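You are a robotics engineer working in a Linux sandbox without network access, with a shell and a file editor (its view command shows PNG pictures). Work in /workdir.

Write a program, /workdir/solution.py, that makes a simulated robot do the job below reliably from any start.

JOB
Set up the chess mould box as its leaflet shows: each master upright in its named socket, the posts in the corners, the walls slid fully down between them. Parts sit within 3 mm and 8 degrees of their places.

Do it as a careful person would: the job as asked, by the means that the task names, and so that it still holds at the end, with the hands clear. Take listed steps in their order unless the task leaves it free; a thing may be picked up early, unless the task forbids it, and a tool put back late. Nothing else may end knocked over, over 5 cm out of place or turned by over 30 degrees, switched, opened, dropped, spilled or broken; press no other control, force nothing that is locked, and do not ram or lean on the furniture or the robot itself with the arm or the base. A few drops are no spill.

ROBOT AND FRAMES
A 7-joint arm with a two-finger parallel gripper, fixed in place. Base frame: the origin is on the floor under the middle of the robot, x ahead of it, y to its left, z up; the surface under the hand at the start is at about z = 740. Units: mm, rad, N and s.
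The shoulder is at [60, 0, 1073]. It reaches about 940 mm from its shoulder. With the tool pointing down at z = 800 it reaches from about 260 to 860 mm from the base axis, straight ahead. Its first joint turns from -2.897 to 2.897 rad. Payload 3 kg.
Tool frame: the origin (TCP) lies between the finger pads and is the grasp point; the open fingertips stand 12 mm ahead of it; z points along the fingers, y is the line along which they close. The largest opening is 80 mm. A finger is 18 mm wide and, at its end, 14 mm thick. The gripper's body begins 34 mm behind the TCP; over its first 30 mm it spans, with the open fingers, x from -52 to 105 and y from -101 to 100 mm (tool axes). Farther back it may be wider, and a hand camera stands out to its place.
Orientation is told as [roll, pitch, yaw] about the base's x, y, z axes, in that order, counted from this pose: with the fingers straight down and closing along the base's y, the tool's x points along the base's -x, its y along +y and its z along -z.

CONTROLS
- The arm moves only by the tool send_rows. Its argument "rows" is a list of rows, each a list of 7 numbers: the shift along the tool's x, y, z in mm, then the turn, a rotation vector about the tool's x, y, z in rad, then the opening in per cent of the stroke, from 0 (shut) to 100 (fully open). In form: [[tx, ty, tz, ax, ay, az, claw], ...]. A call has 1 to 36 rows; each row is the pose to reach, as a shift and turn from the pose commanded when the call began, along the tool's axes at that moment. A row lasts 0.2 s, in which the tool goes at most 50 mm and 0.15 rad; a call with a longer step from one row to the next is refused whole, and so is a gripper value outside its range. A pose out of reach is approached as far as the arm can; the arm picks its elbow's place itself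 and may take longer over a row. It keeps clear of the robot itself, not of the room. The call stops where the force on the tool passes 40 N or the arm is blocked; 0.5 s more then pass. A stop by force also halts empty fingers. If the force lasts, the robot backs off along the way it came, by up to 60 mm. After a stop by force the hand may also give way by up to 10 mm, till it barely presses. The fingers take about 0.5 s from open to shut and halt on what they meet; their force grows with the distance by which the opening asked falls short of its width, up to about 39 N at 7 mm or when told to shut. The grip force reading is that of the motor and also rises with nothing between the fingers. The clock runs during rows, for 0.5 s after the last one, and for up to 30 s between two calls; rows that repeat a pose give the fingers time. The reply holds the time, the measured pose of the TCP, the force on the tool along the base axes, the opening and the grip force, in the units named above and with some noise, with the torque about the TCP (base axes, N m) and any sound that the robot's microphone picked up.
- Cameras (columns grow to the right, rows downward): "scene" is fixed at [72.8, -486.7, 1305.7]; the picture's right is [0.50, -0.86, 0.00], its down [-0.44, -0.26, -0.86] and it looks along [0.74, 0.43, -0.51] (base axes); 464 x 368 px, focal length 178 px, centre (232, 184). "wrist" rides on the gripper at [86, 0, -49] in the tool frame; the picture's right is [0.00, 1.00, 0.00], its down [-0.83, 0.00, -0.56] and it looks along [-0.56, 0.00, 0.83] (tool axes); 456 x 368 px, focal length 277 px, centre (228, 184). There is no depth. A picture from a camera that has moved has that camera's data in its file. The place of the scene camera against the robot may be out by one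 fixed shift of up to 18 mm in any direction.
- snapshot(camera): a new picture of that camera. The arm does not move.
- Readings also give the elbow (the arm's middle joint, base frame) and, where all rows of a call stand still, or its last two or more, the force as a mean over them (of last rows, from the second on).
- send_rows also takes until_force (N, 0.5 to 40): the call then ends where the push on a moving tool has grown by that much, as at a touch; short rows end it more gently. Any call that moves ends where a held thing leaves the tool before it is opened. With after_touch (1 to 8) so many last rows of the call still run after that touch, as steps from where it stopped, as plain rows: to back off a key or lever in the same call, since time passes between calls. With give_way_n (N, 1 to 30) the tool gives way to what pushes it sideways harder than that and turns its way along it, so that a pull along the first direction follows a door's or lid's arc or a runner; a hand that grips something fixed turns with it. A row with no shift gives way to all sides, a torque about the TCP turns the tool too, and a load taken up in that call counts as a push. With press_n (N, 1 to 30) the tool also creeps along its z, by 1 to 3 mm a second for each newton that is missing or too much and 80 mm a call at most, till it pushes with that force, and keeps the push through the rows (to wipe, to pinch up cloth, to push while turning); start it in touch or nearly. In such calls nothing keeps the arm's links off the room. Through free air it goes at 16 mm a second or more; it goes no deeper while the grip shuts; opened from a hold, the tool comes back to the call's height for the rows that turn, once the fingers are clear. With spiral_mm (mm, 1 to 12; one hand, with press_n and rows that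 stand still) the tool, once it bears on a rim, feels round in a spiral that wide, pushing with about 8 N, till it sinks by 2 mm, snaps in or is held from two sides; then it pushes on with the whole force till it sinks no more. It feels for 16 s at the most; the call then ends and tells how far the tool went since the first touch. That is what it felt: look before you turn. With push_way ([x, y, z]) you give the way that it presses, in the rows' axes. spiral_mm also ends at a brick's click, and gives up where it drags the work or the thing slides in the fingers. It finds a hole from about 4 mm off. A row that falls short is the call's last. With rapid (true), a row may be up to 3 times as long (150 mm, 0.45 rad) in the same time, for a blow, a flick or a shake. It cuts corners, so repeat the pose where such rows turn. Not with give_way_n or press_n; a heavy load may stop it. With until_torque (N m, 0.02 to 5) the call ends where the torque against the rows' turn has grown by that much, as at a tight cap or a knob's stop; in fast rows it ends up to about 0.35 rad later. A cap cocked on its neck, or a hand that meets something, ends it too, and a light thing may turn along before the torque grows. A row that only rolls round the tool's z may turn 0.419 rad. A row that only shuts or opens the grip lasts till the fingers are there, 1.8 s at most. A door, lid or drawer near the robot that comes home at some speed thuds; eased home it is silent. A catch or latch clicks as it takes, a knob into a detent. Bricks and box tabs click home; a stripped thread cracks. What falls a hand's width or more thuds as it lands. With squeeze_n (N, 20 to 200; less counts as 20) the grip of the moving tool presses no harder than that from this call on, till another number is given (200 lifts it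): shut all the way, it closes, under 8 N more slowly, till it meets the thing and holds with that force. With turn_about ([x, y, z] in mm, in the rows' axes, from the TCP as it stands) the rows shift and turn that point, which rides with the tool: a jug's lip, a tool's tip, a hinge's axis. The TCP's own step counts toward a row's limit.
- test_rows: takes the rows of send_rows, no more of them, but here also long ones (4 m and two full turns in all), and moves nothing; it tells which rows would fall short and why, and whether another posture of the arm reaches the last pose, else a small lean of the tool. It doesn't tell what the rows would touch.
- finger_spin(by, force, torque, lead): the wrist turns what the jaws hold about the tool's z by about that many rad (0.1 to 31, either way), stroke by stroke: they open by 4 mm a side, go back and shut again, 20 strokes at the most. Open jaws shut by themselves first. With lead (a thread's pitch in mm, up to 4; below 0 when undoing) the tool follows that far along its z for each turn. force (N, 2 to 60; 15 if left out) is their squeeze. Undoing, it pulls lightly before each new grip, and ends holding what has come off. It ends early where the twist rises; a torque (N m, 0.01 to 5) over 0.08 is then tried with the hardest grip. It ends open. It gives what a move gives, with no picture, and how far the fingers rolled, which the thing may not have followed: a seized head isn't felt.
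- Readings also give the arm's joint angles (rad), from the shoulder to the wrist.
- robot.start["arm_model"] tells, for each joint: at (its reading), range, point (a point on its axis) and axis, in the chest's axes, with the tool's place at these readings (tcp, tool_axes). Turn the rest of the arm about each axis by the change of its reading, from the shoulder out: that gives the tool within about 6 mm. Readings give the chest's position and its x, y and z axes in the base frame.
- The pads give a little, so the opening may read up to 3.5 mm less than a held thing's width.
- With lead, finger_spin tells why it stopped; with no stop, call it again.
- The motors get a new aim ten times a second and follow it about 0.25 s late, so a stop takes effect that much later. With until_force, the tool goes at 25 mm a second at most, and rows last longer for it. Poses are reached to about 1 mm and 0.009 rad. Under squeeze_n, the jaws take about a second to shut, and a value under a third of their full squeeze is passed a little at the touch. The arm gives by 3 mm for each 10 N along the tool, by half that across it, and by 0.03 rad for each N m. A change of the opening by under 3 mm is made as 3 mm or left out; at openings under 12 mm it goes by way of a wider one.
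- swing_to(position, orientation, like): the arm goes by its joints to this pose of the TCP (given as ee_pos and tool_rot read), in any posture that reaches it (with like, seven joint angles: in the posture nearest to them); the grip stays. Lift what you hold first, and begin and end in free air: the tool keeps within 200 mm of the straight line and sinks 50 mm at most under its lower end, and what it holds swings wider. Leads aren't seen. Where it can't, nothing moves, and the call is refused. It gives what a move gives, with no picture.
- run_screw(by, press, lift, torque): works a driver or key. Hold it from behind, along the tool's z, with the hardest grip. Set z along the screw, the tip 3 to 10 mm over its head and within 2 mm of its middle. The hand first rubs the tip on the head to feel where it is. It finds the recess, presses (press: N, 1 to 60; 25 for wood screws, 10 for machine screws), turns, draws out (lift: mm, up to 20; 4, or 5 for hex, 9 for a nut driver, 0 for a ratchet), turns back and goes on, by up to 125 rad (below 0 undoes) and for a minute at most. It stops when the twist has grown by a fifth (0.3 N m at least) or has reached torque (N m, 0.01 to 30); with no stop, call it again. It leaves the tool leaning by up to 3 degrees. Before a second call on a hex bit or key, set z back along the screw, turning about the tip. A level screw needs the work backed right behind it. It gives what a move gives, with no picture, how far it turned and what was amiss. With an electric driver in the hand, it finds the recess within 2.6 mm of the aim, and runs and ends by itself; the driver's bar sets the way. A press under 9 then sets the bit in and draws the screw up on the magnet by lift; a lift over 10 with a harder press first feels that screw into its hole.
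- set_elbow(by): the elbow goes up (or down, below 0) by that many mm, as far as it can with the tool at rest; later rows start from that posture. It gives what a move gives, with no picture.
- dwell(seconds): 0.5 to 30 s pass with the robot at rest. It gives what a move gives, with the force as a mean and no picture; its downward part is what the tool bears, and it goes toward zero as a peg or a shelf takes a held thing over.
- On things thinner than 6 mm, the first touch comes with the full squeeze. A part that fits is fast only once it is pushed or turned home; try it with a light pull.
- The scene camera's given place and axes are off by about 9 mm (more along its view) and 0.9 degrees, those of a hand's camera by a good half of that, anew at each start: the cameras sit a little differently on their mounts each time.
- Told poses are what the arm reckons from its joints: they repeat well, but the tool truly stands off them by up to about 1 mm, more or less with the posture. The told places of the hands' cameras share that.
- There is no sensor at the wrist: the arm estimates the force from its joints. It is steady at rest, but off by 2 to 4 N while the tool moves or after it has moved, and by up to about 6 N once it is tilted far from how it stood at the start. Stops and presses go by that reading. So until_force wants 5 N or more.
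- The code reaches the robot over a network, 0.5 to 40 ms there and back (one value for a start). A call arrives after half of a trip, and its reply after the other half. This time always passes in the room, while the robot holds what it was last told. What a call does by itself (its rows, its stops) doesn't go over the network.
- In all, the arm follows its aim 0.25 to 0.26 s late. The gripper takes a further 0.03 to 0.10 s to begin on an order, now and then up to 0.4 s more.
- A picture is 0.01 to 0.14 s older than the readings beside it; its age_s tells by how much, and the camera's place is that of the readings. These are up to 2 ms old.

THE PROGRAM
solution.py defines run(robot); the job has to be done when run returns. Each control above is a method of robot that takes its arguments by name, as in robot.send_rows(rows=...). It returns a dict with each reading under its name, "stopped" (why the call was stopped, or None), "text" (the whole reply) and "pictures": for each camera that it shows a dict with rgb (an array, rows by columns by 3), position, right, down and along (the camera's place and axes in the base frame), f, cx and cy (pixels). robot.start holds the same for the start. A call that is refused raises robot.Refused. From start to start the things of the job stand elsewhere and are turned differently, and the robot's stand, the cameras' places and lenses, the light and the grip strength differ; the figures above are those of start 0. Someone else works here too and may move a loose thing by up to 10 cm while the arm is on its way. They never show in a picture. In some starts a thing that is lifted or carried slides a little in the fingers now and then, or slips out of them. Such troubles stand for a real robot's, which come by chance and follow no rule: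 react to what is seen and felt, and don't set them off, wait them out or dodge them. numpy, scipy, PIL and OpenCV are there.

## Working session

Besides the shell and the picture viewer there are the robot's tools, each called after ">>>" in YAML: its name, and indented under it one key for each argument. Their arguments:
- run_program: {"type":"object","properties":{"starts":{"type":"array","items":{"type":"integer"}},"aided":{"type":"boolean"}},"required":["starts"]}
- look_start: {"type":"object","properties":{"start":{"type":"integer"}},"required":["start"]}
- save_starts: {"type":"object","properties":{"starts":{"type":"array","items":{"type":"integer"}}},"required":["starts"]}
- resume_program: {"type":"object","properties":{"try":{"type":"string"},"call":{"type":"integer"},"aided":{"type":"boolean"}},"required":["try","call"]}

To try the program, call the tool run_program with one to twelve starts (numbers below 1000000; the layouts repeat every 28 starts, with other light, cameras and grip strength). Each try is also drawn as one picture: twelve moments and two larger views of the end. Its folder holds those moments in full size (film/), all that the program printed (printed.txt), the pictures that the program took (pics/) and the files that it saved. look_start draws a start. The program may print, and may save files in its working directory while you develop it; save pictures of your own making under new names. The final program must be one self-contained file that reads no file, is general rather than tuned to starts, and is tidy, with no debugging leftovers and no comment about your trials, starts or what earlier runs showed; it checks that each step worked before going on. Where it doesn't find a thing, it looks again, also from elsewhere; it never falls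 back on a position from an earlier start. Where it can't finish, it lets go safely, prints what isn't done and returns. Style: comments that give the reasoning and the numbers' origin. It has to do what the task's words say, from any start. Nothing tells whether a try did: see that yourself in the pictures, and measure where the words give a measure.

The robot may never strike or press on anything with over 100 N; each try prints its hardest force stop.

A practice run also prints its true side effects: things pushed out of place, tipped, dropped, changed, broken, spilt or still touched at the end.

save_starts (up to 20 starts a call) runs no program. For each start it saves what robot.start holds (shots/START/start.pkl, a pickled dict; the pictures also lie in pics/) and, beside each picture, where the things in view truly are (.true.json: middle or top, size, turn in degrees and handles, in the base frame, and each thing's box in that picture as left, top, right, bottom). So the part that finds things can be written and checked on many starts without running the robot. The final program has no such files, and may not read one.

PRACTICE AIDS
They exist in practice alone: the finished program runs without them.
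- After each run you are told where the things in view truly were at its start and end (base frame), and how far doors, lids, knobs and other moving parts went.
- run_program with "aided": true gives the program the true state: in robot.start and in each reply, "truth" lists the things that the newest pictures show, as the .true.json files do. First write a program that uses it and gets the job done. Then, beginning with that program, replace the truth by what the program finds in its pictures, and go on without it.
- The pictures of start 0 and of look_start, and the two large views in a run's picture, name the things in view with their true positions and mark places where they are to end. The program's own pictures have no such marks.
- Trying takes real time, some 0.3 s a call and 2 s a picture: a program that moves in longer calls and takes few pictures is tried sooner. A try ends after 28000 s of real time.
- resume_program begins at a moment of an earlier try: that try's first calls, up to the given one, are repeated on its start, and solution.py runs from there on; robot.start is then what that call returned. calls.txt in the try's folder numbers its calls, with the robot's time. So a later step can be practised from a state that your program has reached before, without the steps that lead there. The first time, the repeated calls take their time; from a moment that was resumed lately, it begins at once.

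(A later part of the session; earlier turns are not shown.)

```bash
cd /workdir && cat src/10_shapes.py src/30_arm.py
```

```text
"""Sets up the chess mould box: masters into their sockets, then the posts, then the walls.

The program keeps a model of the parts board and fits it to the hand camera's pictures.
Every part is looked for, gripped, checked in the hand, carried low round whatever stands
on the board, seated by feel and checked again. Units are mm, N and degrees.

Unless said otherwise, places are in the board's frame: the origin is the middle of the
mould base's top face, x points away from the robot, y to the left and z up.
"""
import functools
import itertools
import re
import typing

import cv2
import numpy as np
from scipy import ndimage, sparse
from scipy.sparse.csgraph import dijkstra
from scipy.spatial.transform import Rotation

# ---------------------------------------------------------------------------- geometry

UP = np.array([0.0, 0.0, 1.0])


def turn(axis, degrees):
    return Rotation.from_euler(axis, degrees, degrees=True).as_matrix()


def unit(v):
    return v / np.maximum(np.linalg.norm(v, axis=-1, keepdims=True), 1e-9)


def angle(a, b):
    """The angle between two orientations."""
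    return np.degrees(Rotation.from_matrix(a.T @ b).magnitude())


def heading(v):
    return np.degrees(np.arctan2(v[1], v[0]))


def wrapped(degrees, middle):
    return middle + (degrees - middle + 180) % 360 - 180


def down(yaw=0.0, lean=0.0):
    """The tool pointing down; a positive lean tips the fingers away from the camera."""
    return turn('z', yaw) @ turn('y', -lean) @ np.diag([-1.0, 1.0, -1.0])


class Pose:
    """A rigid placement. Calling it maps points out of its own frame."""

    def __init__(self, p=(0, 0, 0), R=np.eye(3)):
        self.p, self.R = np.array(p, float), np.array(R, float)

    def __call__(self, points):
        return np.asarray(points, float) @ self.R.T + self.p

    def __mul__(self, other):
        return Pose(self(other.p), self.R @ other.R)

    def inv(self):
        return Pose(-self.R.T @ self.p, self.R.T)

    def shifted(self, by):
        return Pose(self.p + by, self.R)

    def nudged(self, twist, about):
        """Shifted by twist[:3] and turned by the rotation vector twist[3:] about a point."""
        R = Rotation.from_rotvec(twist[3:]).as_matrix()
        return Pose(about + R @ (self.p - about) + twist[:3], R @ self.R)

    @property
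    def tilt(self):
        return np.degrees(np.arccos(np.clip(self.R[2, 2], -1, 1)))


def spun(pose, degrees):
    return pose * Pose(R=turn('z', degrees))


# ----------------------------------------------------------------------------- the kit
# The kit's sizes were measured in close-up pictures of it. Where it and its parts stand
# is found anew every time.

TABLE_Z, BOARD_Z, CLEAT_Z, SOCKET_Z, HOLE_Z, POST_TOP_Z = -25.0, -16.0, -4.0, -5.0, -12.0, 76.0
BOARD_X, BOARD_Y = (-130.0, 180.0), (-380.0, 380.0)
BASE_X, BASE_Y = 76.0, 102.0                # half sizes
POST_X, POST_Y = 56.0, 82.0                 # the middles of the corner holes
RACKS_Y = (-160.0, -215.0, -270.0, -325.0)
BENCH_X, BENCH_Y = -400.0, 600.0            # the table's front and side edges
LEAFLET_X = 188.0                           # the leaflet stands behind the board and leans back
# The sockets as the base's lettering names them, in the order of the leaflet's steps.
SOCKETS = {'queen': (22, -46), 'king': (22, 0), 'bishop': (22, 46),
           'knight': (-22, -46), 'pawn': (-22, 0), 'rook': (-22, 46)}
WALLS = ('long', 'short')


def ground(x, y):
    """The height of the table, the board or the base at these places."""
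    on_board = (x > BOARD_X[0]) & (x < BOARD_X[1]) & (abs(y) < BOARD_Y[1])
    return np.where((abs(x) < BASE_X) & (abs(y) < BASE_Y), 0.0, np.where(on_board, BOARD_Z, TABLE_Z))


def box(x, y, z):
    return np.array([(a, b, c) for a in x for b in y for c in z], float)


def lathe(foot, *upper):
    """A turned piece from (radius, height) pairs; all masters have the same kind of foot."""
    profile = [(foot - 1, 0), (foot, 1), (foot, 6.7), (0.82 * foot, 10), (0.6 * foot, 13), *upper]
    a = np.linspace(0, 2 * np.pi, 40, endpoint=False)
    rings = [np.c_[r * np.cos(a), r * np.sin(a), np.full(len(a), z)] for r, z in profile]
    return [np.vstack(rings[:4])] + [np.vstack(pair) for pair in zip(rings[3:], rings[4:])]


def slab(half, *outline):
    return np.array([(x, y, z) for x in (-half, half) for y, z in outline], float)


# Each part is a list of convex pieces, with the origin under the middle of its foot.
CROSS = [box((-1.5, 1.5), (-1.5, 1.5), (56.7, 67.5)), box((-1.5, 1.5), (-4.7, 4.7), (61, 64))]
SHAPES = {
    'king': lathe(16, (6, 40), (10.6, 40.3), (10.6, 42.3), (6.2, 43.5), (9.6, 54.7), (1.6, 57)) + CROSS,
    'queen': lathe(15, (5.4, 38.5), (9.9, 39), (9.9, 41), (6, 42), (9, 54), (8.6, 55.5), (2, 57),
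                   (1.5, 60)),
    'bishop': lathe(13.5, (5.2, 31), (8.7, 31.3), (8.7, 33.5), (4.5, 34.5), (7, 41), (2, 50), (1.8, 53)),
    'rook': lathe(13, (7.8, 31), (10.2, 34), (10.2, 44.5)),
    'pawn': lathe(11.5, (4.6, 23), (7.8, 24), (7.8, 26), (4.2, 26.9), (6.2, 29.3), (6.9, 32.3),
                  (6.2, 35.3), (3.8, 38.1), (0.5, 39.2)),
    'knight': lathe(14, (8.8, 15.5))
    + [slab(5, (6, 16), (5, 27), (2, 33), (-7, 40), (-9.5, 27), (-8, 16)),
       slab(5, (2, 33), (10, 32), (11, 37), (2, 46), (-3, 46), (-7, 40)),
       slab(4.5, (1.5, 46), (-0.5, 50), (-2.5, 46))],
    'post': [np.vstack([box((3, 10), (3, 10), (0, 86.6)), box((4.2, 8.8), (4.2, 8.8), (88,))]) * [a, b, 1]
             for a in (-1, 1) for b in (-1, 1)] + [box((-5, 5), (-5, 5), (0, 88))],
    'long': [box((-76.5, 76.5), (-2.5, 2.5), (0, 78))],
    'short': [box((-50.5, 50.5), (-2.5, 2.5), (0, 78))],
}
CORNERS = {kind: np.vstack(pieces) for kind, pieces in SHAPES.items()}
HEIGHT = {kind: points[:, 2].max() for kind, points in CORNERS.items()}


def blocks(points):
    """The box round these points, cut so small that one depth will do for each piece."""
    cuts = [np.linspace(a, b, int((b - a) / 26) + 2) for a, b in zip(points.min(0), points.max(0))]
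    return [box(*spans) for spans in itertools.product(*(zip(cut, cut[1:]) for cut in cuts))]


# The parts as things that hide others or stand in the way.
SOLIDS = {kind: SHAPES[kind] if kind in SOCKETS else blocks(CORNERS[kind]) for kind in SHAPES}


# ------------------------------------------------------------------------------ moving

class Trouble(Exception):
    """A step did not go as planned; the program looks again and replans."""


class Dropped(Trouble):
    """The part has left the fingers."""


class Arm:
    """Sends the tool to poses given in the working frame."""
    SHOULDER = np.array([60.0, 0.0, 1073.0])

    def __init__(self, robot):
        self.robot, self.frame, self.correction = robot, Pose(), Pose()
        self.read(robot.start)
        self.aim, self.claw = self.measured, self.opening

    def read(self, reply):
        self.measured = Pose(reply['ee_pos'], Rotation.from_euler('xyz', reply['tool_rot']).as_matrix() @ down())
        self.opening = reply['opening']

    @property
    def tool(self):
        return self.frame * self.aim

    def bearing(self, tool):
        """The direction from the shoulder to the wrist, as a yaw in the working frame."""
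        return heading(tool([0, 0, -207]) - self.frame(self.SHOULDER))

    def yaw(self, tool):
        """The tool's yaw, counted so that the last joint's dead zone is never crossed."""
        return wrapped(heading(tool.R[:, 1]) - 90, self.bearing(tool) + 42)

    def spans(self, places, R):
        """Above zero where the arm can hold the tool like this without stretching out, straightening its wrist
        or reaching the last joint's stops. A wrist that passes through straight flips over and then sticks.
        From the arm's model: the wrist lies 207 mm behind the TCP and 88 mm to its side, the two links are 327
        and 393 mm long, the forearm's axis dips 12 degrees under the line from the elbow to the wrist, and the
        last joint turns the tool from -119 to 209 degrees."""
        flange = places - 207 * R[:, 2] - self.frame(self.SHOULDER)
        aside, bends = np.cross(np.cross(flange, UP), R[:, 2]), []
        for _ in range(2):                      # the wrist's side depends on the forearm, and that on the wrist
            wrist = flange + 88 * unit(aside)
            outward, length = unit(wrist * [1, 1, 0]), np.linalg.norm(wrist, axis=-1, keepdims=True)
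            dip = (np.arccos(np.clip((length ** 2 + 393 ** 2 - 327 ** 2) / (2 * 393 * length), -1, 1))
                   - np.arcsin(wrist[..., 2:] / length) + np.radians(12))
            x, y, _ = ((np.cos(dip) * outward - np.sin(dip) * UP) @ R).T
            aside = -np.array([x, y]).T @ R[:, :2].T
            bends.append(np.degrees(0.6 * abs(np.cross(UP, outward) @ R[:, 2])
                                    - (np.sin(dip) * outward + np.cos(dip) * UP) @ R[:, 2]))
        yaw = wrapped(heading(R[:, 1]) - 90 - heading(flange.T).T, 42)
        roll = wrapped(heading([-x, -y]).T, yaw)
        return np.min([700 - length[..., 0], length[..., 0] - 280, np.min(bends, 0) - 10,
                       157 - abs(yaw - 42), 157 - abs(roll - 42)], 0)

    def reaches(self, tool):
        return self.spans(tool.p, tool.R) > 0

    def swing(self, a, b):
        """How far the tool turns and leans from one pose to the other."""
        return abs(self.yaw(b) - self.yaw(a)) + angle(turn('z', -self.yaw(a)) @ a.R, turn('z', -self.yaw(b)) @ b.R)

    def between(self, a, b, share):
        yaws = self.yaw(a), self.yaw(b)
        first, last = turn('z', -yaws[0]) @ a.R, turn('z', -yaws[1]) @ b.R
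        lean = Rotation.from_rotvec(share * Rotation.from_matrix(last @ first.T).as_rotvec()).as_matrix() @ first
        return Pose(a.p + share * (b.p - a.p), turn('z', yaws[0] + share * (yaws[1] - yaws[0])) @ lean)

    def send(self, poses, **how):
        """One call. Tells whether it ended early at a touch; any other stop is a Trouble."""
        rows = []
        for pose in poses:
            step = self.tool.inv() * pose
            rows.append([*step.p.tolist(), *Rotation.from_matrix(step.R).as_rotvec().tolist(), min(self.claw / 0.8, 100)])
        reply = self.robot.send_rows(rows=rows, **how)
        self.read(reply)
        stop = reply['stopped'] or ''
        if 'lies on the row' in stop:                   # a touch leaves the aim where the tool got to
            row = int(re.search(r'row (\d+)', stop).group(1))
            a, b = ([self.tool] + poses)[row - 1:row + 1]
            share = (self.frame(self.measured.p) - a.p) @ (b.p - a.p) / max((b.p - a.p) @ (b.p - a.p), 1e-6)
            self.aim = self.frame.inv() * self.between(a, b, np.clip(share, 0, 1))
        else:
            self.aim = self.measured if stop or 'press_n' in how else self.frame.inv() * poses[-1]
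        # Rows count from the aim, which is never told. Its estimate is drawn toward the readings at
        # rest: slowly as a rule, since single readings are 0.5 mm off it, and at once after a stop.
        off = self.measured.p - self.aim.p
        short = np.linalg.norm(off) > 10 or angle(self.measured.R, self.aim.R) > 3
        if short:
            self.aim = self.measured
        elif not stop and poses[-1] is poses[-2]:
            twist = Rotation.from_matrix(self.measured.R @ self.aim.R.T).as_rotvec()
            self.aim = self.aim.nudged([*np.where(abs(off) > 1.2, off, 0.3 * off), *0.2 * twist], self.aim.p)
        if 'left the tool' in stop:
            raise Dropped('the part slipped out of the fingers')
        if 'press_n' in how or 'as much as was asked' in stop:
            return True
        if stop or short:
            raise Trouble(stop or 'the arm fell short')
        return False

    def move(self, goal, speed=200.0, guard=None):
        """A straight move that ends at rest. With a guard in N, tells whether it touched something."""
        start = self.tool
        count = int(max(np.linalg.norm(goal.p - start.p) / (0.2 * speed), self.swing(start, goal) / min(7, speed / 8))) + 1
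        poses = [self.between(start, goal, (k + 1) / count) for k in range(count)]
        how = {'until_force': guard} if guard else {}
        while len(poses) > 24:                          # keeps each call's turn under half a circle
            if self.send(poses[:20], **how):
                return True
            del poses[:20]
        return self.send(poses + [goal] * 2, **how)

    def ease(self, goal, speed=40.0):
        """A guarded move on which nothing should be met. It is repeated if the aim turns out to be off."""
        for _ in range(2):
            if self.move(goal, speed, guard=9):
                self.move(self.tool.shifted(-3 * unit(goal.p - self.tool.p)), 20)
                raise Trouble('something was in the way')
            if np.linalg.norm(goal.p - self.tool.p) < 1:
                return

    def grip(self, opening):
        self.claw = float(opening)
        self.send([self.tool] * 3)

    def look(self):
        return View(self.robot.snapshot(camera='wrist')['pictures']['wrist'], self.frame, self.correction, self.opening)
```

```bash
cd /workdir && cat src/40_plan.py src/50_kit.py
```

```text
# ---------------------------------------------------------------------------- planning

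def skin(x, y, z, step=6.0):
    """Points on the faces of a box."""
    axes = [np.linspace(a, b, int(np.ceil((b - a) / step)) + 1) for a, b in (x, y, z)]
    grid = np.stack(np.meshgrid(*axes), -1).reshape(-1, 3)
    return grid[((grid == [x[0], y[0], z[0]]) | (grid == [x[1], y[1], z[1]])).any(1)]


# The hand in the tool's frame: its body, the box behind it, the camera and the wrist.
HAND = np.vstack([skin((-32, 32), (-101, 101), (-64, -34)), skin((-53, -32), (-20, 20), (-80, -38)),
                  skin((70, 112), (-15, 15), (-70, -41)), skin((-55, 55), (-55, 55), (-260, -95), 14)])
SKINS = {kind: points[::3] if kind in SOCKETS else skin(*zip(points.min(0), points.max(0)))
         for kind, points in CORNERS.items()}


def finger_points(opening):
    finger = np.vstack([skin((-9, 9), (0, 14), (-9, 12), 4), skin((-11, 11), (14, 27), (-22, -20))])
    finger[:, 1] += opening / 2
    return np.vstack([finger, finger * [1, -1, 1]])


def hand_points(opening):
    return np.vstack([HAND, finger_points(opening)])


def spread(cost, sources):
    """On a grid: each cell's least cost from the nearest source cell, and the cell before it on that way."""
    number, links = np.arange(cost.size).reshape(cost.shape), []
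    for step in ((0, 1), (1, 0), (1, 1), (1, -1)):
        both = np.isfinite(cost + np.roll(cost, np.negative(step), (0, 1)))
        both[-1] = both[:, 0] = both[:, -1] = False
        links.append((cost[both] * np.hypot(*step), number[both], number[both] + step[0] * cost.shape[1] + step[1]))
    length, a, b = map(np.concatenate, zip(*links))
    graph = sparse.csr_matrix((length, (a, b)), (cost.size,) * 2)
    return dijkstra(graph, False, number[sources], True, min_only=True)[:2]


def corners(free, before, cell):
    """The way back from a cell to the source, pulled straight; the source itself is left out."""
    path = [cell]
    while before[path[-1]] >= 0:
        path.append(before[path[-1]])
    path, kept = np.array(np.unravel_index(path, free.shape)).T, [0]
    room = ndimage.distance_transform_edt(free)

    def shortcut(a, b):
        line = np.rint(np.linspace(path[a], path[b], 150)).astype(int)
        return b == a + 1 or room[tuple(line.T)].min() >= min(2, room[tuple(path[a:b + 1].T)].min())

    while kept[-1] < len(path) - 1:
        kept.append(next(b for b in range(len(path) - 1, kept[-1], -1) if shortcut(kept[-1], b)))
    return [Relief.CORNER + 2 * Relief.CELL * path[k] for k in kept[:-1]]


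class Relief:
    """The height of everything that is known, widened by a safety margin."""
    CORNER, CELL, SIZE = np.array([-480.0, -640.0]), 2.0, (480, 640)

    def __init__(self, pieces, margin):
        x, y = self.CORNER[:, None, None] + self.CELL * np.indices(self.SIZE)
        height = np.maximum(ground(x, y), TABLE_Z + (x - LEAFLET_X) * 2.4).astype(np.float32)
        fittings = [box((-88, 88), (-114, 114), (CLEAT_Z,))]
        fittings += [box((-32, 32), (rack - 13, rack + 13), (CLEAT_Z,)) for rack in RACKS_Y]
        for piece in fittings + pieces:
            layer = np.full(self.SIZE, TABLE_Z, np.float32)
            cv2.fillConvexPoly(layer, cv2.convexHull(self.cells(piece)[:, ::-1].copy()), float(piece[:, 2].max()))
            height = np.maximum(height, layer)
        size = 2 * int(round(margin / self.CELL)) + 1
        self.height = cv2.dilate(height, cv2.getStructuringElement(cv2.MORPH_ELLIPSE, (size, size)))

    def cells(self, points):
        return np.clip(np.rint((points[:, :2] - self.CORNER) / self.CELL), 0, np.array(self.SIZE) - 1).astype(np.int32)

    def clearance(self, points):
        return (points[:, 2] - self.height[tuple(self.cells(points).T)]).min()

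    def floor(self, points):
        """On a grid twice as coarse: how high the origin of these points must be for all to be clear."""
        lowest = {}
        for cell, z in zip(map(tuple, np.rint(points[:, :2] / self.CELL).astype(int)), points[:, 2]):
            if z < 130:                                 # nothing on the board is that tall
                lowest[cell] = min(z, lowest.get(cell, z))
        padded = np.pad(self.height, 160, mode='edge')
        floor = np.full((self.SIZE[0] // 2, self.SIZE[1] // 2), -1e3, np.float32)
        for (i, j), z in lowest.items():
            np.maximum(floor, padded[160 + i::2, 160 + j::2][:floor.shape[0], :floor.shape[1]] - np.float32(z), out=floor)
        return floor

    def route(self, arm, points, start, goal):
        """Tool poses that take the hand and its load from the start to over the goal. They go round tall things
        rather than over them and stay 6 mm above the rest, so that a part which slips has not far to fall.
        Any turn is made on the spot. None if there is no way."""
        count = int(arm.swing(start, goal) / 8) + 1
        turns = [arm.between(start, goal, k / count).R for k in range(count + 1)]
        floors = [self.floor(points @ R.T) + 6 for R in turns]
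        places = np.dstack([*self.CORNER[:, None, None] + 2 * self.CELL * np.indices(floors[0].shape),
                            np.full(floors[0].shape, max(start.p[2], goal.p[2]))])
        for floor, R in zip(floors, turns):
            floor[arm.spans(places, R) < -5] = 1e3
        ends = [tuple(self.cells(tool.p[None])[0] // 2) for tool in (start, goal)]
        least = max(floors[0][ends[0]], floors[-1][ends[1]], goal.p[2])
        for level in least + np.array([0.1, 6, 12, 20, 30, 45, 60, 80, 100, 130] * int(least < 300)):
            frees = floors[0] <= level, floors[-1] <= level
            costs = [np.where(free, 1 + 3 / ndimage.distance_transform_edt(free).clip(1), np.inf)    # keeps off things
                     for free in frees]
            (out, back), (rest, onward) = map(spread, costs, ends)
            total = np.where(np.max(floors, 0).ravel() <= level, 1.01 * out + rest, np.inf)
            if np.isfinite(total.min()):
                first = [start.p[:2]] + corners(frees[0], back, total.argmin())[::-1]
                second = corners(frees[1], onward, total.argmin()) + [goal.p[:2]]
                turning = [Pose([*first[-1], 0], R) for R in turns[::5] + turns[-1:]]
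                return (self.legs(first, start.R, floors[0], level)
                        + [pose.shifted(np.max(floors, 0).flat[total.argmin()] * UP) for pose in turning]
                        + self.legs(second, goal.R, floors[-1], level))
        return None

    def legs(self, corners, R, floor, level):
        """The path in level stretches of up to 60 mm, each as low as it can be."""
        poses = []
        for a, b in zip(corners, corners[1:]):
            stops = np.linspace(a, b, int(np.linalg.norm(b - a) / 60) + 2)
            for leg in zip(stops, stops[1:]):
                height = min(level, floor[tuple(self.cells(np.linspace(*leg, 30)).T // 2)].max())
                poses += [Pose([*xy, height], R) for xy in leg]
        return poses


# ---------------------------------------------------------------- keeping track of the kit

FOUND = 0.6             # true fits score 0.65 to 0.95, the best fits to a wrong place about 0.5
FREE = ways([3, 3, 2], [6, 6, 12])

# Every part's place on the base, in the leaflet's order. The far ones of a kind go in first.
STEPS = ([(kind, Pose([*xy, SOCKET_Z])) for kind, xy in SOCKETS.items()]
         + [('post', Pose([a * POST_X, b * POST_Y, HOLE_Z])) for a in (1, -1) for b in (-1, 1)]
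         + [('long', Pose([a * POST_X, 0, 0], turn('z', 90))) for a in (1, -1)]
         + [('short', Pose([0, b * POST_Y, 0])) for b in (-1, 1)])


def equivalents(kind, pose):
    """The poses in which the part looks the same."""
    step = {'knight': 360, 'king': 180, 'long': 180, 'short': 180, 'post': 90}.get(kind, 10)
    return [spun(pose, spin) for spin in range(0, 360, step)]


def stood_up(pose, axis=None):
    """The pose turned about its foot by the least that makes it, or the given direction, upright."""
    return Pose(pose.p, Rotation.align_vectors([UP], [pose.R[:, 2] if axis is None else axis])[0].as_matrix() @ pose.R)


def upside_down(kind, pose):
    return pose * Pose(HEIGHT[kind] * UP, turn('x', 180))


def levelled(kind, pose):
    """The pose set squarely on the ground, on its foot or, for a post or a wall, on the nearest of its faces."""
    axes = pose.R.T[2:] if kind in SOCKETS else np.vstack([pose.R.T, -pose.R.T])
    middle = pose([0, 0, HEIGHT[kind] / 2])
    R = stood_up(pose, axes[axes[:, 2].argmax()]).R
    pose = Pose(middle - HEIGHT[kind] / 2 * R[:, 2], R)
    return pose.shifted((ground(*middle[:2]) - pose(CORNERS[kind])[:, 2].min()) * UP)


def in_slots(kind, pose):
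    return kind in WALLS and any(kind == name and np.linalg.norm(pose.p - goal.p) < 4 and pose.tilt < 5
                                 for name, goal in STEPS)


def resting_ways(kind, pose):
    """How a part can differ from this pose and still rest on the ground. A wall also rocks in its rack,
    but hardly moves in its slots, and the turn of a standing king is left to Kit.read_cross."""
    if in_slots(kind, pose):
        return ways([0.2, 0.2, 0.2], 0)
    along = unit(pose.R[:, 0] * [1, 1, 0]) if pose.tilt < 45 else np.array([1.0, 0, 0])
    twists = ways([3, 3, 0], [3 * (kind in WALLS and pose.tilt < 45), 0, 8], np.c_[along, np.cross(UP, along), UP])
    return twists[:, :2] if kind == 'king' and pose.tilt < 5 else twists


class Part:
    def __init__(self, kind):
        self.kind, self.pose, self.last_seen = kind, None, None
        self.failed = []                        # the hand's orientations in grips that came to nothing

    def at(self, pose):
        if self.kind in WALLS + ('post',) and pose.tilt > 100:      # these look the same upside down
            pose = upside_down(self.kind, pose)
        self.pose, self.last_seen = pose, pose.p


class Kit:
    """What is known of the board and its parts, and the looking that keeps it up to date."""

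    def __init__(self, robot, arm):
        self.robot, self.arm, self.palette, self.base = robot, arm, None, Pose()
        self.parts = [Part(kind) for kind, _ in STEPS]

    def pieces(self, but=None):
        return [part.pose(piece) for part in self.parts if part.pose and part is not but for piece in SOLIDS[part.kind]]

    def look(self):
        view = self.arm.look()
        if self.palette:
            view.looks_like = self.palette.sort(view.rgb)
        return view

    def headroom(self, tool):
        """How far the hand is above the height at which it can travel: 24 mm over the posts or anything taller."""
        tops = [part.pose(CORNERS[part.kind])[:, 2].max() for part in self.parts if part.pose]
        return tool(hand_points(80))[:, 2].min() - max(tops + [POST_TOP_Z]) - 24

    def above(self, tool):
        return tool.shifted(max(-self.headroom(tool), 0) * UP)

    def rise(self, speed=80):
        """Takes the empty hand straight up to where it can travel."""
        if self.headroom(self.arm.tool) < -1:
            self.arm.move(self.above(self.arm.tool), speed)

    def travel(self, tool):
        """Moves the empty hand; if its wrist would straighten on the way, then by way of an upright pose."""
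        arm = self.arm
        self.rise()
        way = [arm.between(arm.tool, tool, share) for share in np.linspace(0.1, 0.9, 9)]
        if min(arm.spans(pose.p, pose.R) for pose in way) < -5:
            via = Pose([-40, 0, 220], down())
            for end in (arm.tool, tool):
                arm.move(Pose(via.p, down(arm.bearing(via) + arm.yaw(end) - arm.bearing(end))))
        arm.move(tool)

    def hover(self, tool, opening):
        """Brings the empty hand over this pose, setting its opening on the way."""
        self.rise()
        self.arm.claw = opening
        self.travel(self.above(tool))

    def stations(self, point, angles, distance):
        """Tool poses from which the camera is trained on the point, one for each (yaw, roll) that allows it."""
        relief, found = Relief([], 10), []
        for yaw, roll in angles:
            for stretch, lean in ((1, 0), (1, 12), (1.2, 12), (1.2, 22), (1.5, 25)):
                R = turn('z', yaw) @ turn('x', roll) @ down(0, lean)
                tool = Pose(point - R @ MOUNT([0, 0, distance * stretch]), R)
                if self.arm.reaches(tool) and relief.clearance(tool(hand_points(80))) > 0 and self.headroom(tool) > -2:
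                    found.append(tool)
                    break
        return found

    def views_of(self, point, angles=((0, 0), (70, 0), (-70, 0)), distance=320):
        views = []
        for tool in self.stations(np.array(point, float), angles, distance):
            self.travel(tool)
            views.append(self.look())
        return views

    def find_board(self):
        """Finds the board roughly with the scene camera, then exactly with the hand's, which this calibrates."""
        arm = self.arm
        arm.frame, arm.correction, self.base = Pose(), Pose(), Pose()
        for bearing in (None, 0, 50, -50):
            # The base's top is 25 mm over the table, and the task puts that at about 740 mm.
            guess = Pose([550, 0, 740 - TABLE_Z])
            if bearing is None:
                view = View(self.robot.snapshot(camera='scene')['pictures']['scene'])
            else:                                       # the hand's own camera, from high up
                arm.move(Pose(turn('z', bearing) @ [400, 0, 1200], down(bearing)))
                view = arm.look()
            score, board = match_plan(view, guess, range(-90, 91, 5), 700, 7, (160, 410))
            if score > 0.4:
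                arm.frame = board.inv()
                if self.calibrate():
                    return
                arm.frame = Pose()
        raise Trouble('the mould base was not found')

    def calibrate(self):
        arm = self.arm
        for view in self.views_of([0, 0, 0], [(0, 0)], 420):
            _, board = match_plan(view, Pose(), range(-8, 9, 2), 70, 4, (160, 250))
            arm.frame = board.inv() * arm.frame
        # Turning the hand shows the camera's sideways offset, rolling it the offset along the tool, and
        # plain shifts to the board's two ends show its twist.
        close = self.views_of([0, 0, 0], [(80, 0), (0, 25), (0, -25), (-80, 0)], 260)
        far = self.views_of([0, -200, 0], [(0, 0)], 330) + self.views_of([0, 200, 0], [(0, 0)], 330)
        result = calibrate(close, close + far, Pose())
        if result:
            base, arm.correction = result
            self.palette = self.palette or Palette(close[0], base)
            arm.frame = base.inv() * arm.frame
        return bool(result)

    def check_base(self, view):
        """Refits the base, which has some play in its cleats. Tells whether it is still there."""
        base, share = fit('base', self.base, [view], ways([1, 1, 0], [0, 0, 0.2]), (5, 3, 2), self.pieces(), np.zeros(3))
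        if share > 0.4:
            self.base = base
        return share > 0.4

    def sees(self, part, views):
        """How many of the views show most of the part, were it where it is thought to be."""
        points, others = part.pose(SKINS[part.kind]), self.pieces(part)
        return sum(np.mean(sample(view.nearest(others), view.project(points)) > view.depth(points).clip(1)) > 0.6
                   for view in views)

    def refit(self, part, views, least=FOUND, windows=(6, 4, 2, 2)):
        """Fits a part near its known pose. Tells whether it is there. One picture gives no depth,
        except for a fallen wall that is so near that it fills the picture."""
        askew = part.pose.tilt > 5 and abs(part.pose.R[2]).max() < 0.99999
        twists = FREE if askew and len(views) > 1 else resting_ways(part.kind, part.pose)
        if part.kind in WALLS and abs(unit(views[0].camera.p - part.pose.p) @ part.pose.R[:, 1]) > 0.3:
            if views[0].depth(part.pose([0, 0, HEIGHT[part.kind] / 2])) < 130:
                twists, windows = FREE, (24, 12, 6, 3, 2)
        if in_slots(part.kind, part.pose):              # its ends are hidden, and other walls show through it
            least, windows = 0.45, (2, 2)
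        pose, share = fit(part.kind, part.pose, views, twists, windows, self.pieces(part))
        if share > least:
            part.at(pose)
        return share > least

    def read_cross(self, king):
        """The king's turn shows only in its small cross, which takes close pictures."""
        views = self.views_of(king.pose([0, 0, 55]), ((0, 0), (60, 0), (-60, 0)), 165)
        if views and self.refit(king, views):
            king.at(spin_of_cross(king.pose, views))

    def settle(self, part, pose, views):
        """Fits a likely pose closely: resting squarely if it about does, and freely otherwise."""
        kind, others = part.kind, self.pieces(part)
        # The turn about its own axis changes these parts' outlines little, so several are tried.
        spins = {'knight': range(0, 360, 30), 'post': range(0, 90, 15)}.get(kind, [0])
        pose, share = best_fit(kind, [spun(pose, spin) for spin in spins], views, FREE, others)
        rest = levelled(kind, pose)
        if angle(rest.R, pose.R) < 9:
            for name, goal in STEPS:
                if name == kind and pose.tilt < 9 and np.linalg.norm((goal.p - rest.p)[:2]) < 2.5:
                    rest = Pose([*rest.p[:2], goal.p[2]], rest.R)
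            poses = [spun(rest, spin) for spin in (spins if pose.tilt < 9 else [0])]
            resting = best_fit(kind, poses, views, resting_ways(kind, rest), others)
            if resting[1] > share - 0.06:
                return resting
        return pose, share

    def seek(self, part, views, around, radius):
        """Searches the pictures for a part whose place is not known."""
        best = None, FOUND
        for upright in (True, False):
            for pose in search(part.kind, views, self.pieces(part), around, radius, upright):
                pose, share = fit(part.kind, pose, views, FREE, (5, 3), self.pieces(part))
                if share > 0.7 * best[1]:
                    best = max(best, self.settle(part, pose, views), key=lambda result: result[1])
            if best[1] > 0.72:
                break
        pose = best[0]
        if pose and part.kind == 'post' and pose.tilt > 80 and part.last_seen is not None:
            # A post's ends look alike, but it topples away from where its foot came down.
            pose = min(pose, upside_down('post', pose), key=lambda pose: np.linalg.norm(pose.p - part.last_seen))
        if pose:
            part.at(pose)

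    def survey(self, around, kinds=SHAPES):
        """Looks at a place from three sides, checks the parts known there and searches it for missing ones."""
        views = self.views_of([*around[:2], 10])
        for part in self.parts:
            if part.pose and self.sees(part, views) > 1:
                before, placed = part.pose, part not in self.loose()
                if not self.refit(part, views, 0.45 if placed else FOUND):
                    part.pose = None
                elif placed and np.linalg.norm(part.pose.p - before.p) < 4 and angle(part.pose.R, before.R) < 12:
                    part.pose = before          # it was checked from nearer when it was put there
        for kind in ('queen', 'bishop', 'rook', 'knight', 'king', 'pawn', 'post', 'short', 'long'):
            for part in self.parts:
                if part.kind == kind and kind in kinds and not part.pose:
                    self.seek(part, views, around, 170)
                    if not part.pose:
                        break
                    if kind == 'king' and part.pose.tilt < 5:
                        self.read_cross(part)
        return views

    def take_stock(self):
        """The first look at all parts: the walls in the racks, the others wherever they stand."""
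        views = self.views_of([0, np.mean(RACKS_Y), 15], [(-70, 0), (0, 0)], 330)
        for y in RACKS_Y:
            fits = [(*fit(kind, Pose([0, y, BOARD_Z]), views, ways([4, 1, 0], [3, 0, 1]), (9, 6, 3, 2)), kind) for kind in WALLS]
            pose, share, kind = max(fits, key=lambda result: result[1])
            for part in [part for part in self.parts if part.kind == kind and not part.pose][:share > FOUND]:
                part.at(pose)
        views = self.survey([0, 235], list(SOCKETS) + ['post'])
        for part in self.parts:                         # with all known, those that overlap come apart
            if part.pose and part.kind in ('post', 'knight'):
                part.at(self.settle(part, part.pose, views)[0])
        self.find_missing()

    def find_missing(self):
        """Looks for lost parts where they were last seen, then all over the board and round it."""
        places = [part.last_seen for part in self.parts if not part.pose and part.last_seen is not None]
        places += [(x, y) for x in (20, -170) for y in (0, 230, -230, 420, -420)]
        for place in places:
            if not all(part.pose for part in self.parts):
                self.survey(place)

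    def recover(self, around):
        """After a mishap: is the board where it was, and where is everything now?"""
        views = self.views_of([0, 0, 0], [(0, 0)])
        if not self.check_base(views[0]) or np.linalg.norm(self.base.p) > 3:
            self.find_board()
        self.survey(around)
        self.find_missing()

    def placed(self, kind, goal):
        """The part that is in this place, if any."""
        for part in self.parts:
            if part.kind == kind and part.pose and np.linalg.norm(part.pose.p - self.base(goal.p)) < 2.8:
                if min(angle(part.pose.R, same.R) for same in equivalents(kind, self.base * goal)) < 6:
                    return part
        return None

    def loose(self):
        in_place = [self.placed(*step) for step in STEPS]
        return [part for part in self.parts if part.pose and part not in in_place]
```

```bash
cd /workdir && sed -n 1,260p src/60_job.py
```

```text
# ---------------------------------------------------------------------------- handling

# How high over its foot each part is taken, and its width there. The masters are taken where the
# pads bridge collar and head, the knight by the flats of its head.
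GRIP_HEIGHT = {'queen': 47, 'king': 48, 'bishop': 36, 'knight': 38, 'pawn': 35, 'rook': 39, 'post': 64}
WIDTH = {'queen': 19, 'king': 20, 'bishop': 16.5, 'knight': 10, 'pawn': 14.5, 'rook': 20.5, 'post': 20,
         'long': 5, 'short': 5}
# For walls: lean, offset toward the camera, and height. A lean gives the reach for the far racks.
WALL_GRIPS = ((0, 0, 56), (10, 0, 62), (15, 5, 66), (20, 10, 68), (22, 20, 68), (26, 20, 68))
# A wall that stands on its end is taken by a corner; the last grip only serves to move it.
CORNER_GRIPS = ((26, 20, 68), (42, 20, 68), (90, 20, 68))
ROUNDS = 50         # 14 steps, and room for mishaps: standing up a fallen wall takes three or four rounds


class Grip(typing.NamedTuple):
    tool: Pose
    width: float            # of the part, between the pads
    useful: bool            # whether the part can be put upright, or into its place, from this grip
    room: float = 0.0       # how much wider the fingers are opened


def stands(kind, pose):
    """Whether a part is upright enough to be taken straight to its place."""
    return pose.tilt < (8 if kind in WALLS else 45)


def on_faces(kind, pose, tool):
    return kind in WALLS and abs(pose.R[:, 1] @ tool.R[:, 1]) > 0.8


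def fingertip(lean):
    """How far the fingers' lowest corner is under the TCP."""
    return 12 * np.cos(np.radians(lean)) + 9 * np.sin(np.radians(lean))


def wall_grips(kind, pose):
    half = CORNERS[kind][:, 0].max()
    if abs(pose.R[2, 1]) > 0.8:
        # A wall that lies flat is 2 mm narrower than the open jaws, which take it by its long edges.
        face = Pose(pose([0, 0, HEIGHT[kind] / 2]), pose.R @ turn('x', 90 * np.sign(-pose.R[2, 1])))
        for offset, lean in itertools.product((0, 25, -20, 45), (15, 0)):
            for side in equivalents(kind, face):
                if offset < half - 12:
                    yield Grip(side * Pose([-offset, 0, fingertip(lean) - 1.7], down(0, lean)), HEIGHT[kind], True)
        return
    standing = pose.tilt < 55
    for lean, offset, height in WALL_GRIPS if standing else CORNER_GRIPS:
        for way_up in [stood_up(pose) if pose.tilt < 8 else pose] + [upside_down(kind, pose)] * (not standing):
            for side in equivalents(kind, way_up):
                # 47 mm from the wall's end, the camera sees that end's whole height.
                tool = side * Pose([47 - offset - half, 0, height], down(0, lean))
                if tool.tilt > 100:
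                    yield Grip(tool, WIDTH[kind], lean < 90)


def grips(kind, pose):
    """The ways in which the part can be taken, the best first."""
    if kind in WALLS:
        yield from wall_grips(kind, pose)
    elif pose.tilt < 45:
        anyhow = np.arange(0, 360, 15) - heading(pose.R[:, 0])
        spins = {'post': range(0, 360, 90), 'knight': (90, 270)}.get(kind, anyhow)
        # A knight whose flats are out of reach is taken by its corners and moved to a free place first.
        for spins, width in [(spins, WIDTH[kind])] + [(anyhow, 22)] * (kind == 'knight'):
            for lean in (0, 12, 22):
                tools = [spun(pose, spin) * Pose(GRIP_HEIGHT[kind] * UP, down(0, lean)) for spin in spins]
                for tool in sorted(tools, key=lambda tool: angle(tool.R, down())):
                    yield Grip(tool, width, width == WIDTH[kind])
    else:
        # A piece that lies is taken across, from its head's side: then the hand clears the ground when the
        # piece is swung upright. 24 degrees is as far as the camera lets the hand lean that way. Where there
        # is no room for that, other grips move it to a free place; it lines up with pads that come askew.
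        for skew, height, back, lean in itertools.product((0, 20, -20, 35, -35), (GRIP_HEIGHT[kind] + 3, HEIGHT[kind] / 2),
                                                          (180, 0), (24, 0, -24)):
            point = pose([0, 0, height])
            point[2] = max(point[2], ground(*point[:2]) + fingertip(abs(lean)) + 1)
            useful = not skew and height > GRIP_HEIGHT[kind] and back and lean >= (0 if kind == 'post' else 24)
            yield Grip(Pose(point, down(heading(pose.R[:, 2]) + back + skew, lean)), 20 + abs(skew) / 2, useful)


def resting_attitudes(kind, pose, tool, taken):
    """Attitudes in which a held part could be put down, the nearest to upright first."""
    yield stood_up(pose).R
    if kind in WALLS:
        yield stood_up(pose, pose.R[:, 0] * np.sign(pose.R[:, 0] @ (tool.R[:, 0] - tool.R[:, 2]))).R
        return
    if kind in SOCKETS:     # the feet are so wide that a master rights itself from over 30 degrees
        for lean in (10, 20):
            yield stood_up(pose, pose.R[:, 2] - np.tan(np.radians(lean)) * tool.R[:, 2]).R
    yield taken


def squared(kind, hold):
    """The part's pose in the tool's frame once the flat pads have centred it and lined it up."""
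    across = np.array([0.0, 1.0, 0.0])
    if kind in SOCKETS and kind != 'knight':
        normal = unit(across - (across @ hold.R[:, 2]) * hold.R[:, 2])
    else:
        normal = max(np.hstack([hold.R, -hold.R]).T, key=lambda axis: axis @ across)
    hold = Pose(R=Rotation.align_vectors([across], [normal])[0].as_matrix()) * hold
    return hold.shifted(-hold([0, 0, HEIGHT[kind] / 2])[1] * across)


class Job:
    def __init__(self, robot):
        self.arm = Arm(robot)
        self.kit = Kit(robot, self.arm)
        self.part = self.hold = None            # the part in the fingers, and its pose in the tool's frame
        self.taken = None                       # the tool's orientation when it took the part
        self.sure = True                        # whether the hold is good enough to seat the part

    def allows(self, relief, tool, opening):
        return self.arm.reaches(tool) and relief.clearance(tool(hand_points(opening))) > 0

    def destination(self, kind, goal, hold, relief):
        """The way of putting the part in its place that suits the hand best; None if there is none."""
        options = [(target, target * hold.inv()) for target in equivalents(kind, goal)]
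        options = [(angle(tool.R, down(-90 * (kind == 'long'))), target) for target, tool in options
                   if tool.tilt > 150 and self.allows(relief, tool, WIDTH[kind] + 8)]
        return min(options, key=lambda option: option[0])[1] if options else None

    def choose_grip(self, kind, pose, options, goal, relief):
        """The first grip for which there is room, a useful one if possible; or None."""
        second = None
        for room in (22, 10):
            for grip in options:
                grip = grip._replace(room=min(room, 80 - grip.width))
                if self.allows(relief, grip.tool, grip.width + grip.room):
                    second = second or grip._replace(useful=False)
                    if grip.useful and (not stands(kind, pose) or self.destination(kind, goal, grip.tool.inv() * pose, relief)):
                        return grip
        return second

    def grip_for(self, part, goal):
        """A grip for a loose part. After more than one failure it is approached from another side."""
        options = sorted(grips(part.kind, part.pose), key=lambda grip: sum(angle(grip.tool.R, R) < 40 for R in part.failed[1:]))
        return self.choose_grip(part.kind, part.pose, options, goal, Relief(self.kit.pieces(part), 2))

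    def next_grip(self, kind, pose, tool, goal, relief):
        """A useful grip for a part that this tool pose has put down. A free-standing wall topples at 4 degrees,
        so fingers that are on its faces stay round it, and at the same end."""
        options = [grip for grip in grips(kind, pose) if not on_faces(kind, pose, tool) or grip.tool.R[:, 1] @ tool.R[:, 1] > 0]
        grip = self.choose_grip(kind, pose, options, goal, relief)
        return grip if grip and grip.useful else None

    def pick(self, part, goal):
        arm, kit = self.arm, self.kit
        for attempt in range(3):                # look from above, until that changes nothing
            grip = self.grip_for(part, goal)
            if not grip:
                raise Trouble(f'there is no way to grip the {part.kind}')
            above = kit.above(grip.tool)
            if attempt and np.linalg.norm(above.p - arm.tool.p) < 4 and angle(above.R, arm.tool.R) < 8:
                break
            kit.hover(grip.tool, grip.width + grip.room)
            if not kit.refit(part, [kit.look()]):
                part.pose, part.failed = None, part.failed + [grip.tool.R]
                raise Trouble(f'the {part.kind} is not where it was')
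        part.failed.append(grip.tool.R)         # until it has worked
        arm.claw = grip.width + grip.room
        arm.move(above)
        self.take(part, grip)
        part.failed.pop()

    def straddle(self, part, tool):
        """Gets the fingers round a flat wall, for which their 1 mm to spare is too little: one finger goes down
        well outside it and pushes it over a little, and then the other one follows."""
        arm, before = self.arm, part.pose
        arm.ease(tool.shifted(15 * UP))
        if not self.kit.refit(part, [self.kit.look()]):
            raise Trouble('the wall is not under the fingers')
        tool = part.pose * before.inv() * tool
        across = tool.R[:, 1]
        rolled = tool.nudged([0, 0, 1.2, *np.radians(5.5) * tool.R[:, 0]], tool([0, 40, 12]))
        for pose in (rolled.shifted(4 * across + 10 * UP), rolled.shifted(4 * across), rolled.shifted(-2.5 * across)):
            arm.ease(pose)
        part.at(part.pose.shifted(-2 * across))
        return tool.shifted(-2.5 * across)

    def take(self, part, grip):
        """Brings the open fingers round the part, looks once more and shuts them."""
        arm, kit, kind = self.arm, self.kit, part.kind
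        arm.ease(self.straddle(part, grip.tool) if grip.width > 70 else grip.tool)
        before, view = part.pose, kit.look()
        if not kit.refit(part, [view], 0.45) or np.linalg.norm(part.pose.p - before.p) > 4:
            part.pose = None
            raise Trouble(f'the {kind} is not between the fingers')
        pose = upside_down(kind, part.pose) if kind in WALLS and part.pose.R[:, 2] @ view.tool.R[:, 2] > 0.1 else part.pose
        self.part, self.hold, self.taken = part, view.tool.inv() * pose, view.tool.R
        self.sure = grip.useful and stands(kind, pose)
        arm.grip(0)
        if abs(arm.opening - grip.width) < 3 or pose.tilt > 45 and kind not in WALLS and arm.opening > 2:
            self.hold = squared(kind, self.hold)
        elif self.sure or kind in WALLS or arm.opening < 2:
            self.let_go()
            raise Trouble(f'the grip on the {kind} is {arm.opening} mm wide')
        if kind in WALLS and self.sure:         # it still stands on the board, so only its place lengthwise is open
            view = kit.look()
            shift = foot_shift(kind, view.tool * self.hold, view, 12, kit.pieces(part))
            if shift is not None:
                self.hold = self.hold.shifted(shift @ view.tool.R)
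        elif grip.width > 70:
            self.check_hold()

    def strokes(self, part, relief):
        """Shifts by which a fallen part can slide nearer to open ground without climbing anything, the best first."""
        body = part.pose(SKINS[part.kind])
        flat = (body - part.pose.p) * [1, 1, 0]
        open_ground = Relief(self.kit.pieces(part), 70 if part.kind in WALLS else 100).floor(flat) < BOARD_Z + 1
        cost = np.where(relief.floor(flat) < BOARD_Z + 1, 1.0, 20.0)
        distance = 2 * relief.CELL * spread(cost, open_ground)[0].reshape(cost.shape)

        def left(shift):
            return distance[tuple(relief.cells((part.pose.p + shift)[None])[0] // 2)]

        body = body[[relief.clearance(point[None]) > -3 for point in body]]     # with the rest it bears on things
        shifts = []
        for direction in (turn('z', yaw)[:, 0] for yaw in range(0, 360, 15)):
            shifts += itertools.takewhile(lambda shift: relief.clearance(body + shift) > -4,
                                          np.outer(np.arange(10, 170, 10), direction))
        shifts = [shift for shift in shifts if left(shift) < left(0) - 15 or not left(shift) and shift[0] < -40]
        return sorted(shifts, key=lambda shift: left(shift) + 0.2 * np.linalg.norm(shift))

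    def touches(self, part, relief):
        """Poses in which the shut fingers rest on a fallen part, those near its middle first."""
        kind, pose = part.kind, part.pose
        own = Relief([pose(piece) for piece in SOLIDS[kind]], 2)
        half = CORNERS[kind][:, 0].max() * (kind in WALLS)
        for x, z, lean, yaw in itertools.product((0, 0.75, -0.75), (0.5, 0.15, 0.85), (0, 20, -25), range(0, 360, 15)):
            tool = Pose(pose([x * half, 0, z * HEIGHT[kind]]), down(yaw, lean))
            tool = tool.shifted(-own.clearance(tool(finger_points(0))) * UP)
            if own.clearance(tool(HAND)) > 3 and self.allows(relief, tool, 0):
                yield tool

    def drag(self, part):
        """Where there is no room to grip a fallen part, the fingertips are put on it and draw it into the open."""
        arm, kit, relief = self.arm, self.kit, Relief(self.kit.pieces(part), 2)
        for shift, tool in itertools.product(self.strokes(part, relief), self.touches(part, relief)):
            if all(self.allows(relief, tool.shifted(share * shift), 0) for share in np.linspace(1, 0, 17)):
                break
        else:
            raise Trouble(f'there is no way to grip the {part.kind}')
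        kit.hover(tool, 0)
        arm.ease(tool.shifted(5 * UP))
        steps = int(np.linalg.norm(shift) / 30) + 1
        for _ in range(steps):                  # the part may sink on the way, so it is felt for again and again
            self.lower(arm.tool, min(25, relief.clearance(arm.tool(HAND)) - 3))
            # 2 mm deeper, the arm's give makes a push of about 6 N.
            if arm.move(arm.tool.shifted(-2 * UP), guard=20) or arm.move(arm.tool.shifted(shift / steps), guard=12):
                break
        part.at(part.pose.shifted((arm.tool.p - tool.p) * [1, 1, 0]))
        kit.rise()
        part.pose = None
        kit.find_missing()

    def check_hold(self):
        """Looks at the held part. Gives the picture if it sits as before; otherwise notes its new pose."""
        part, view = self.part, self.kit.look()
```

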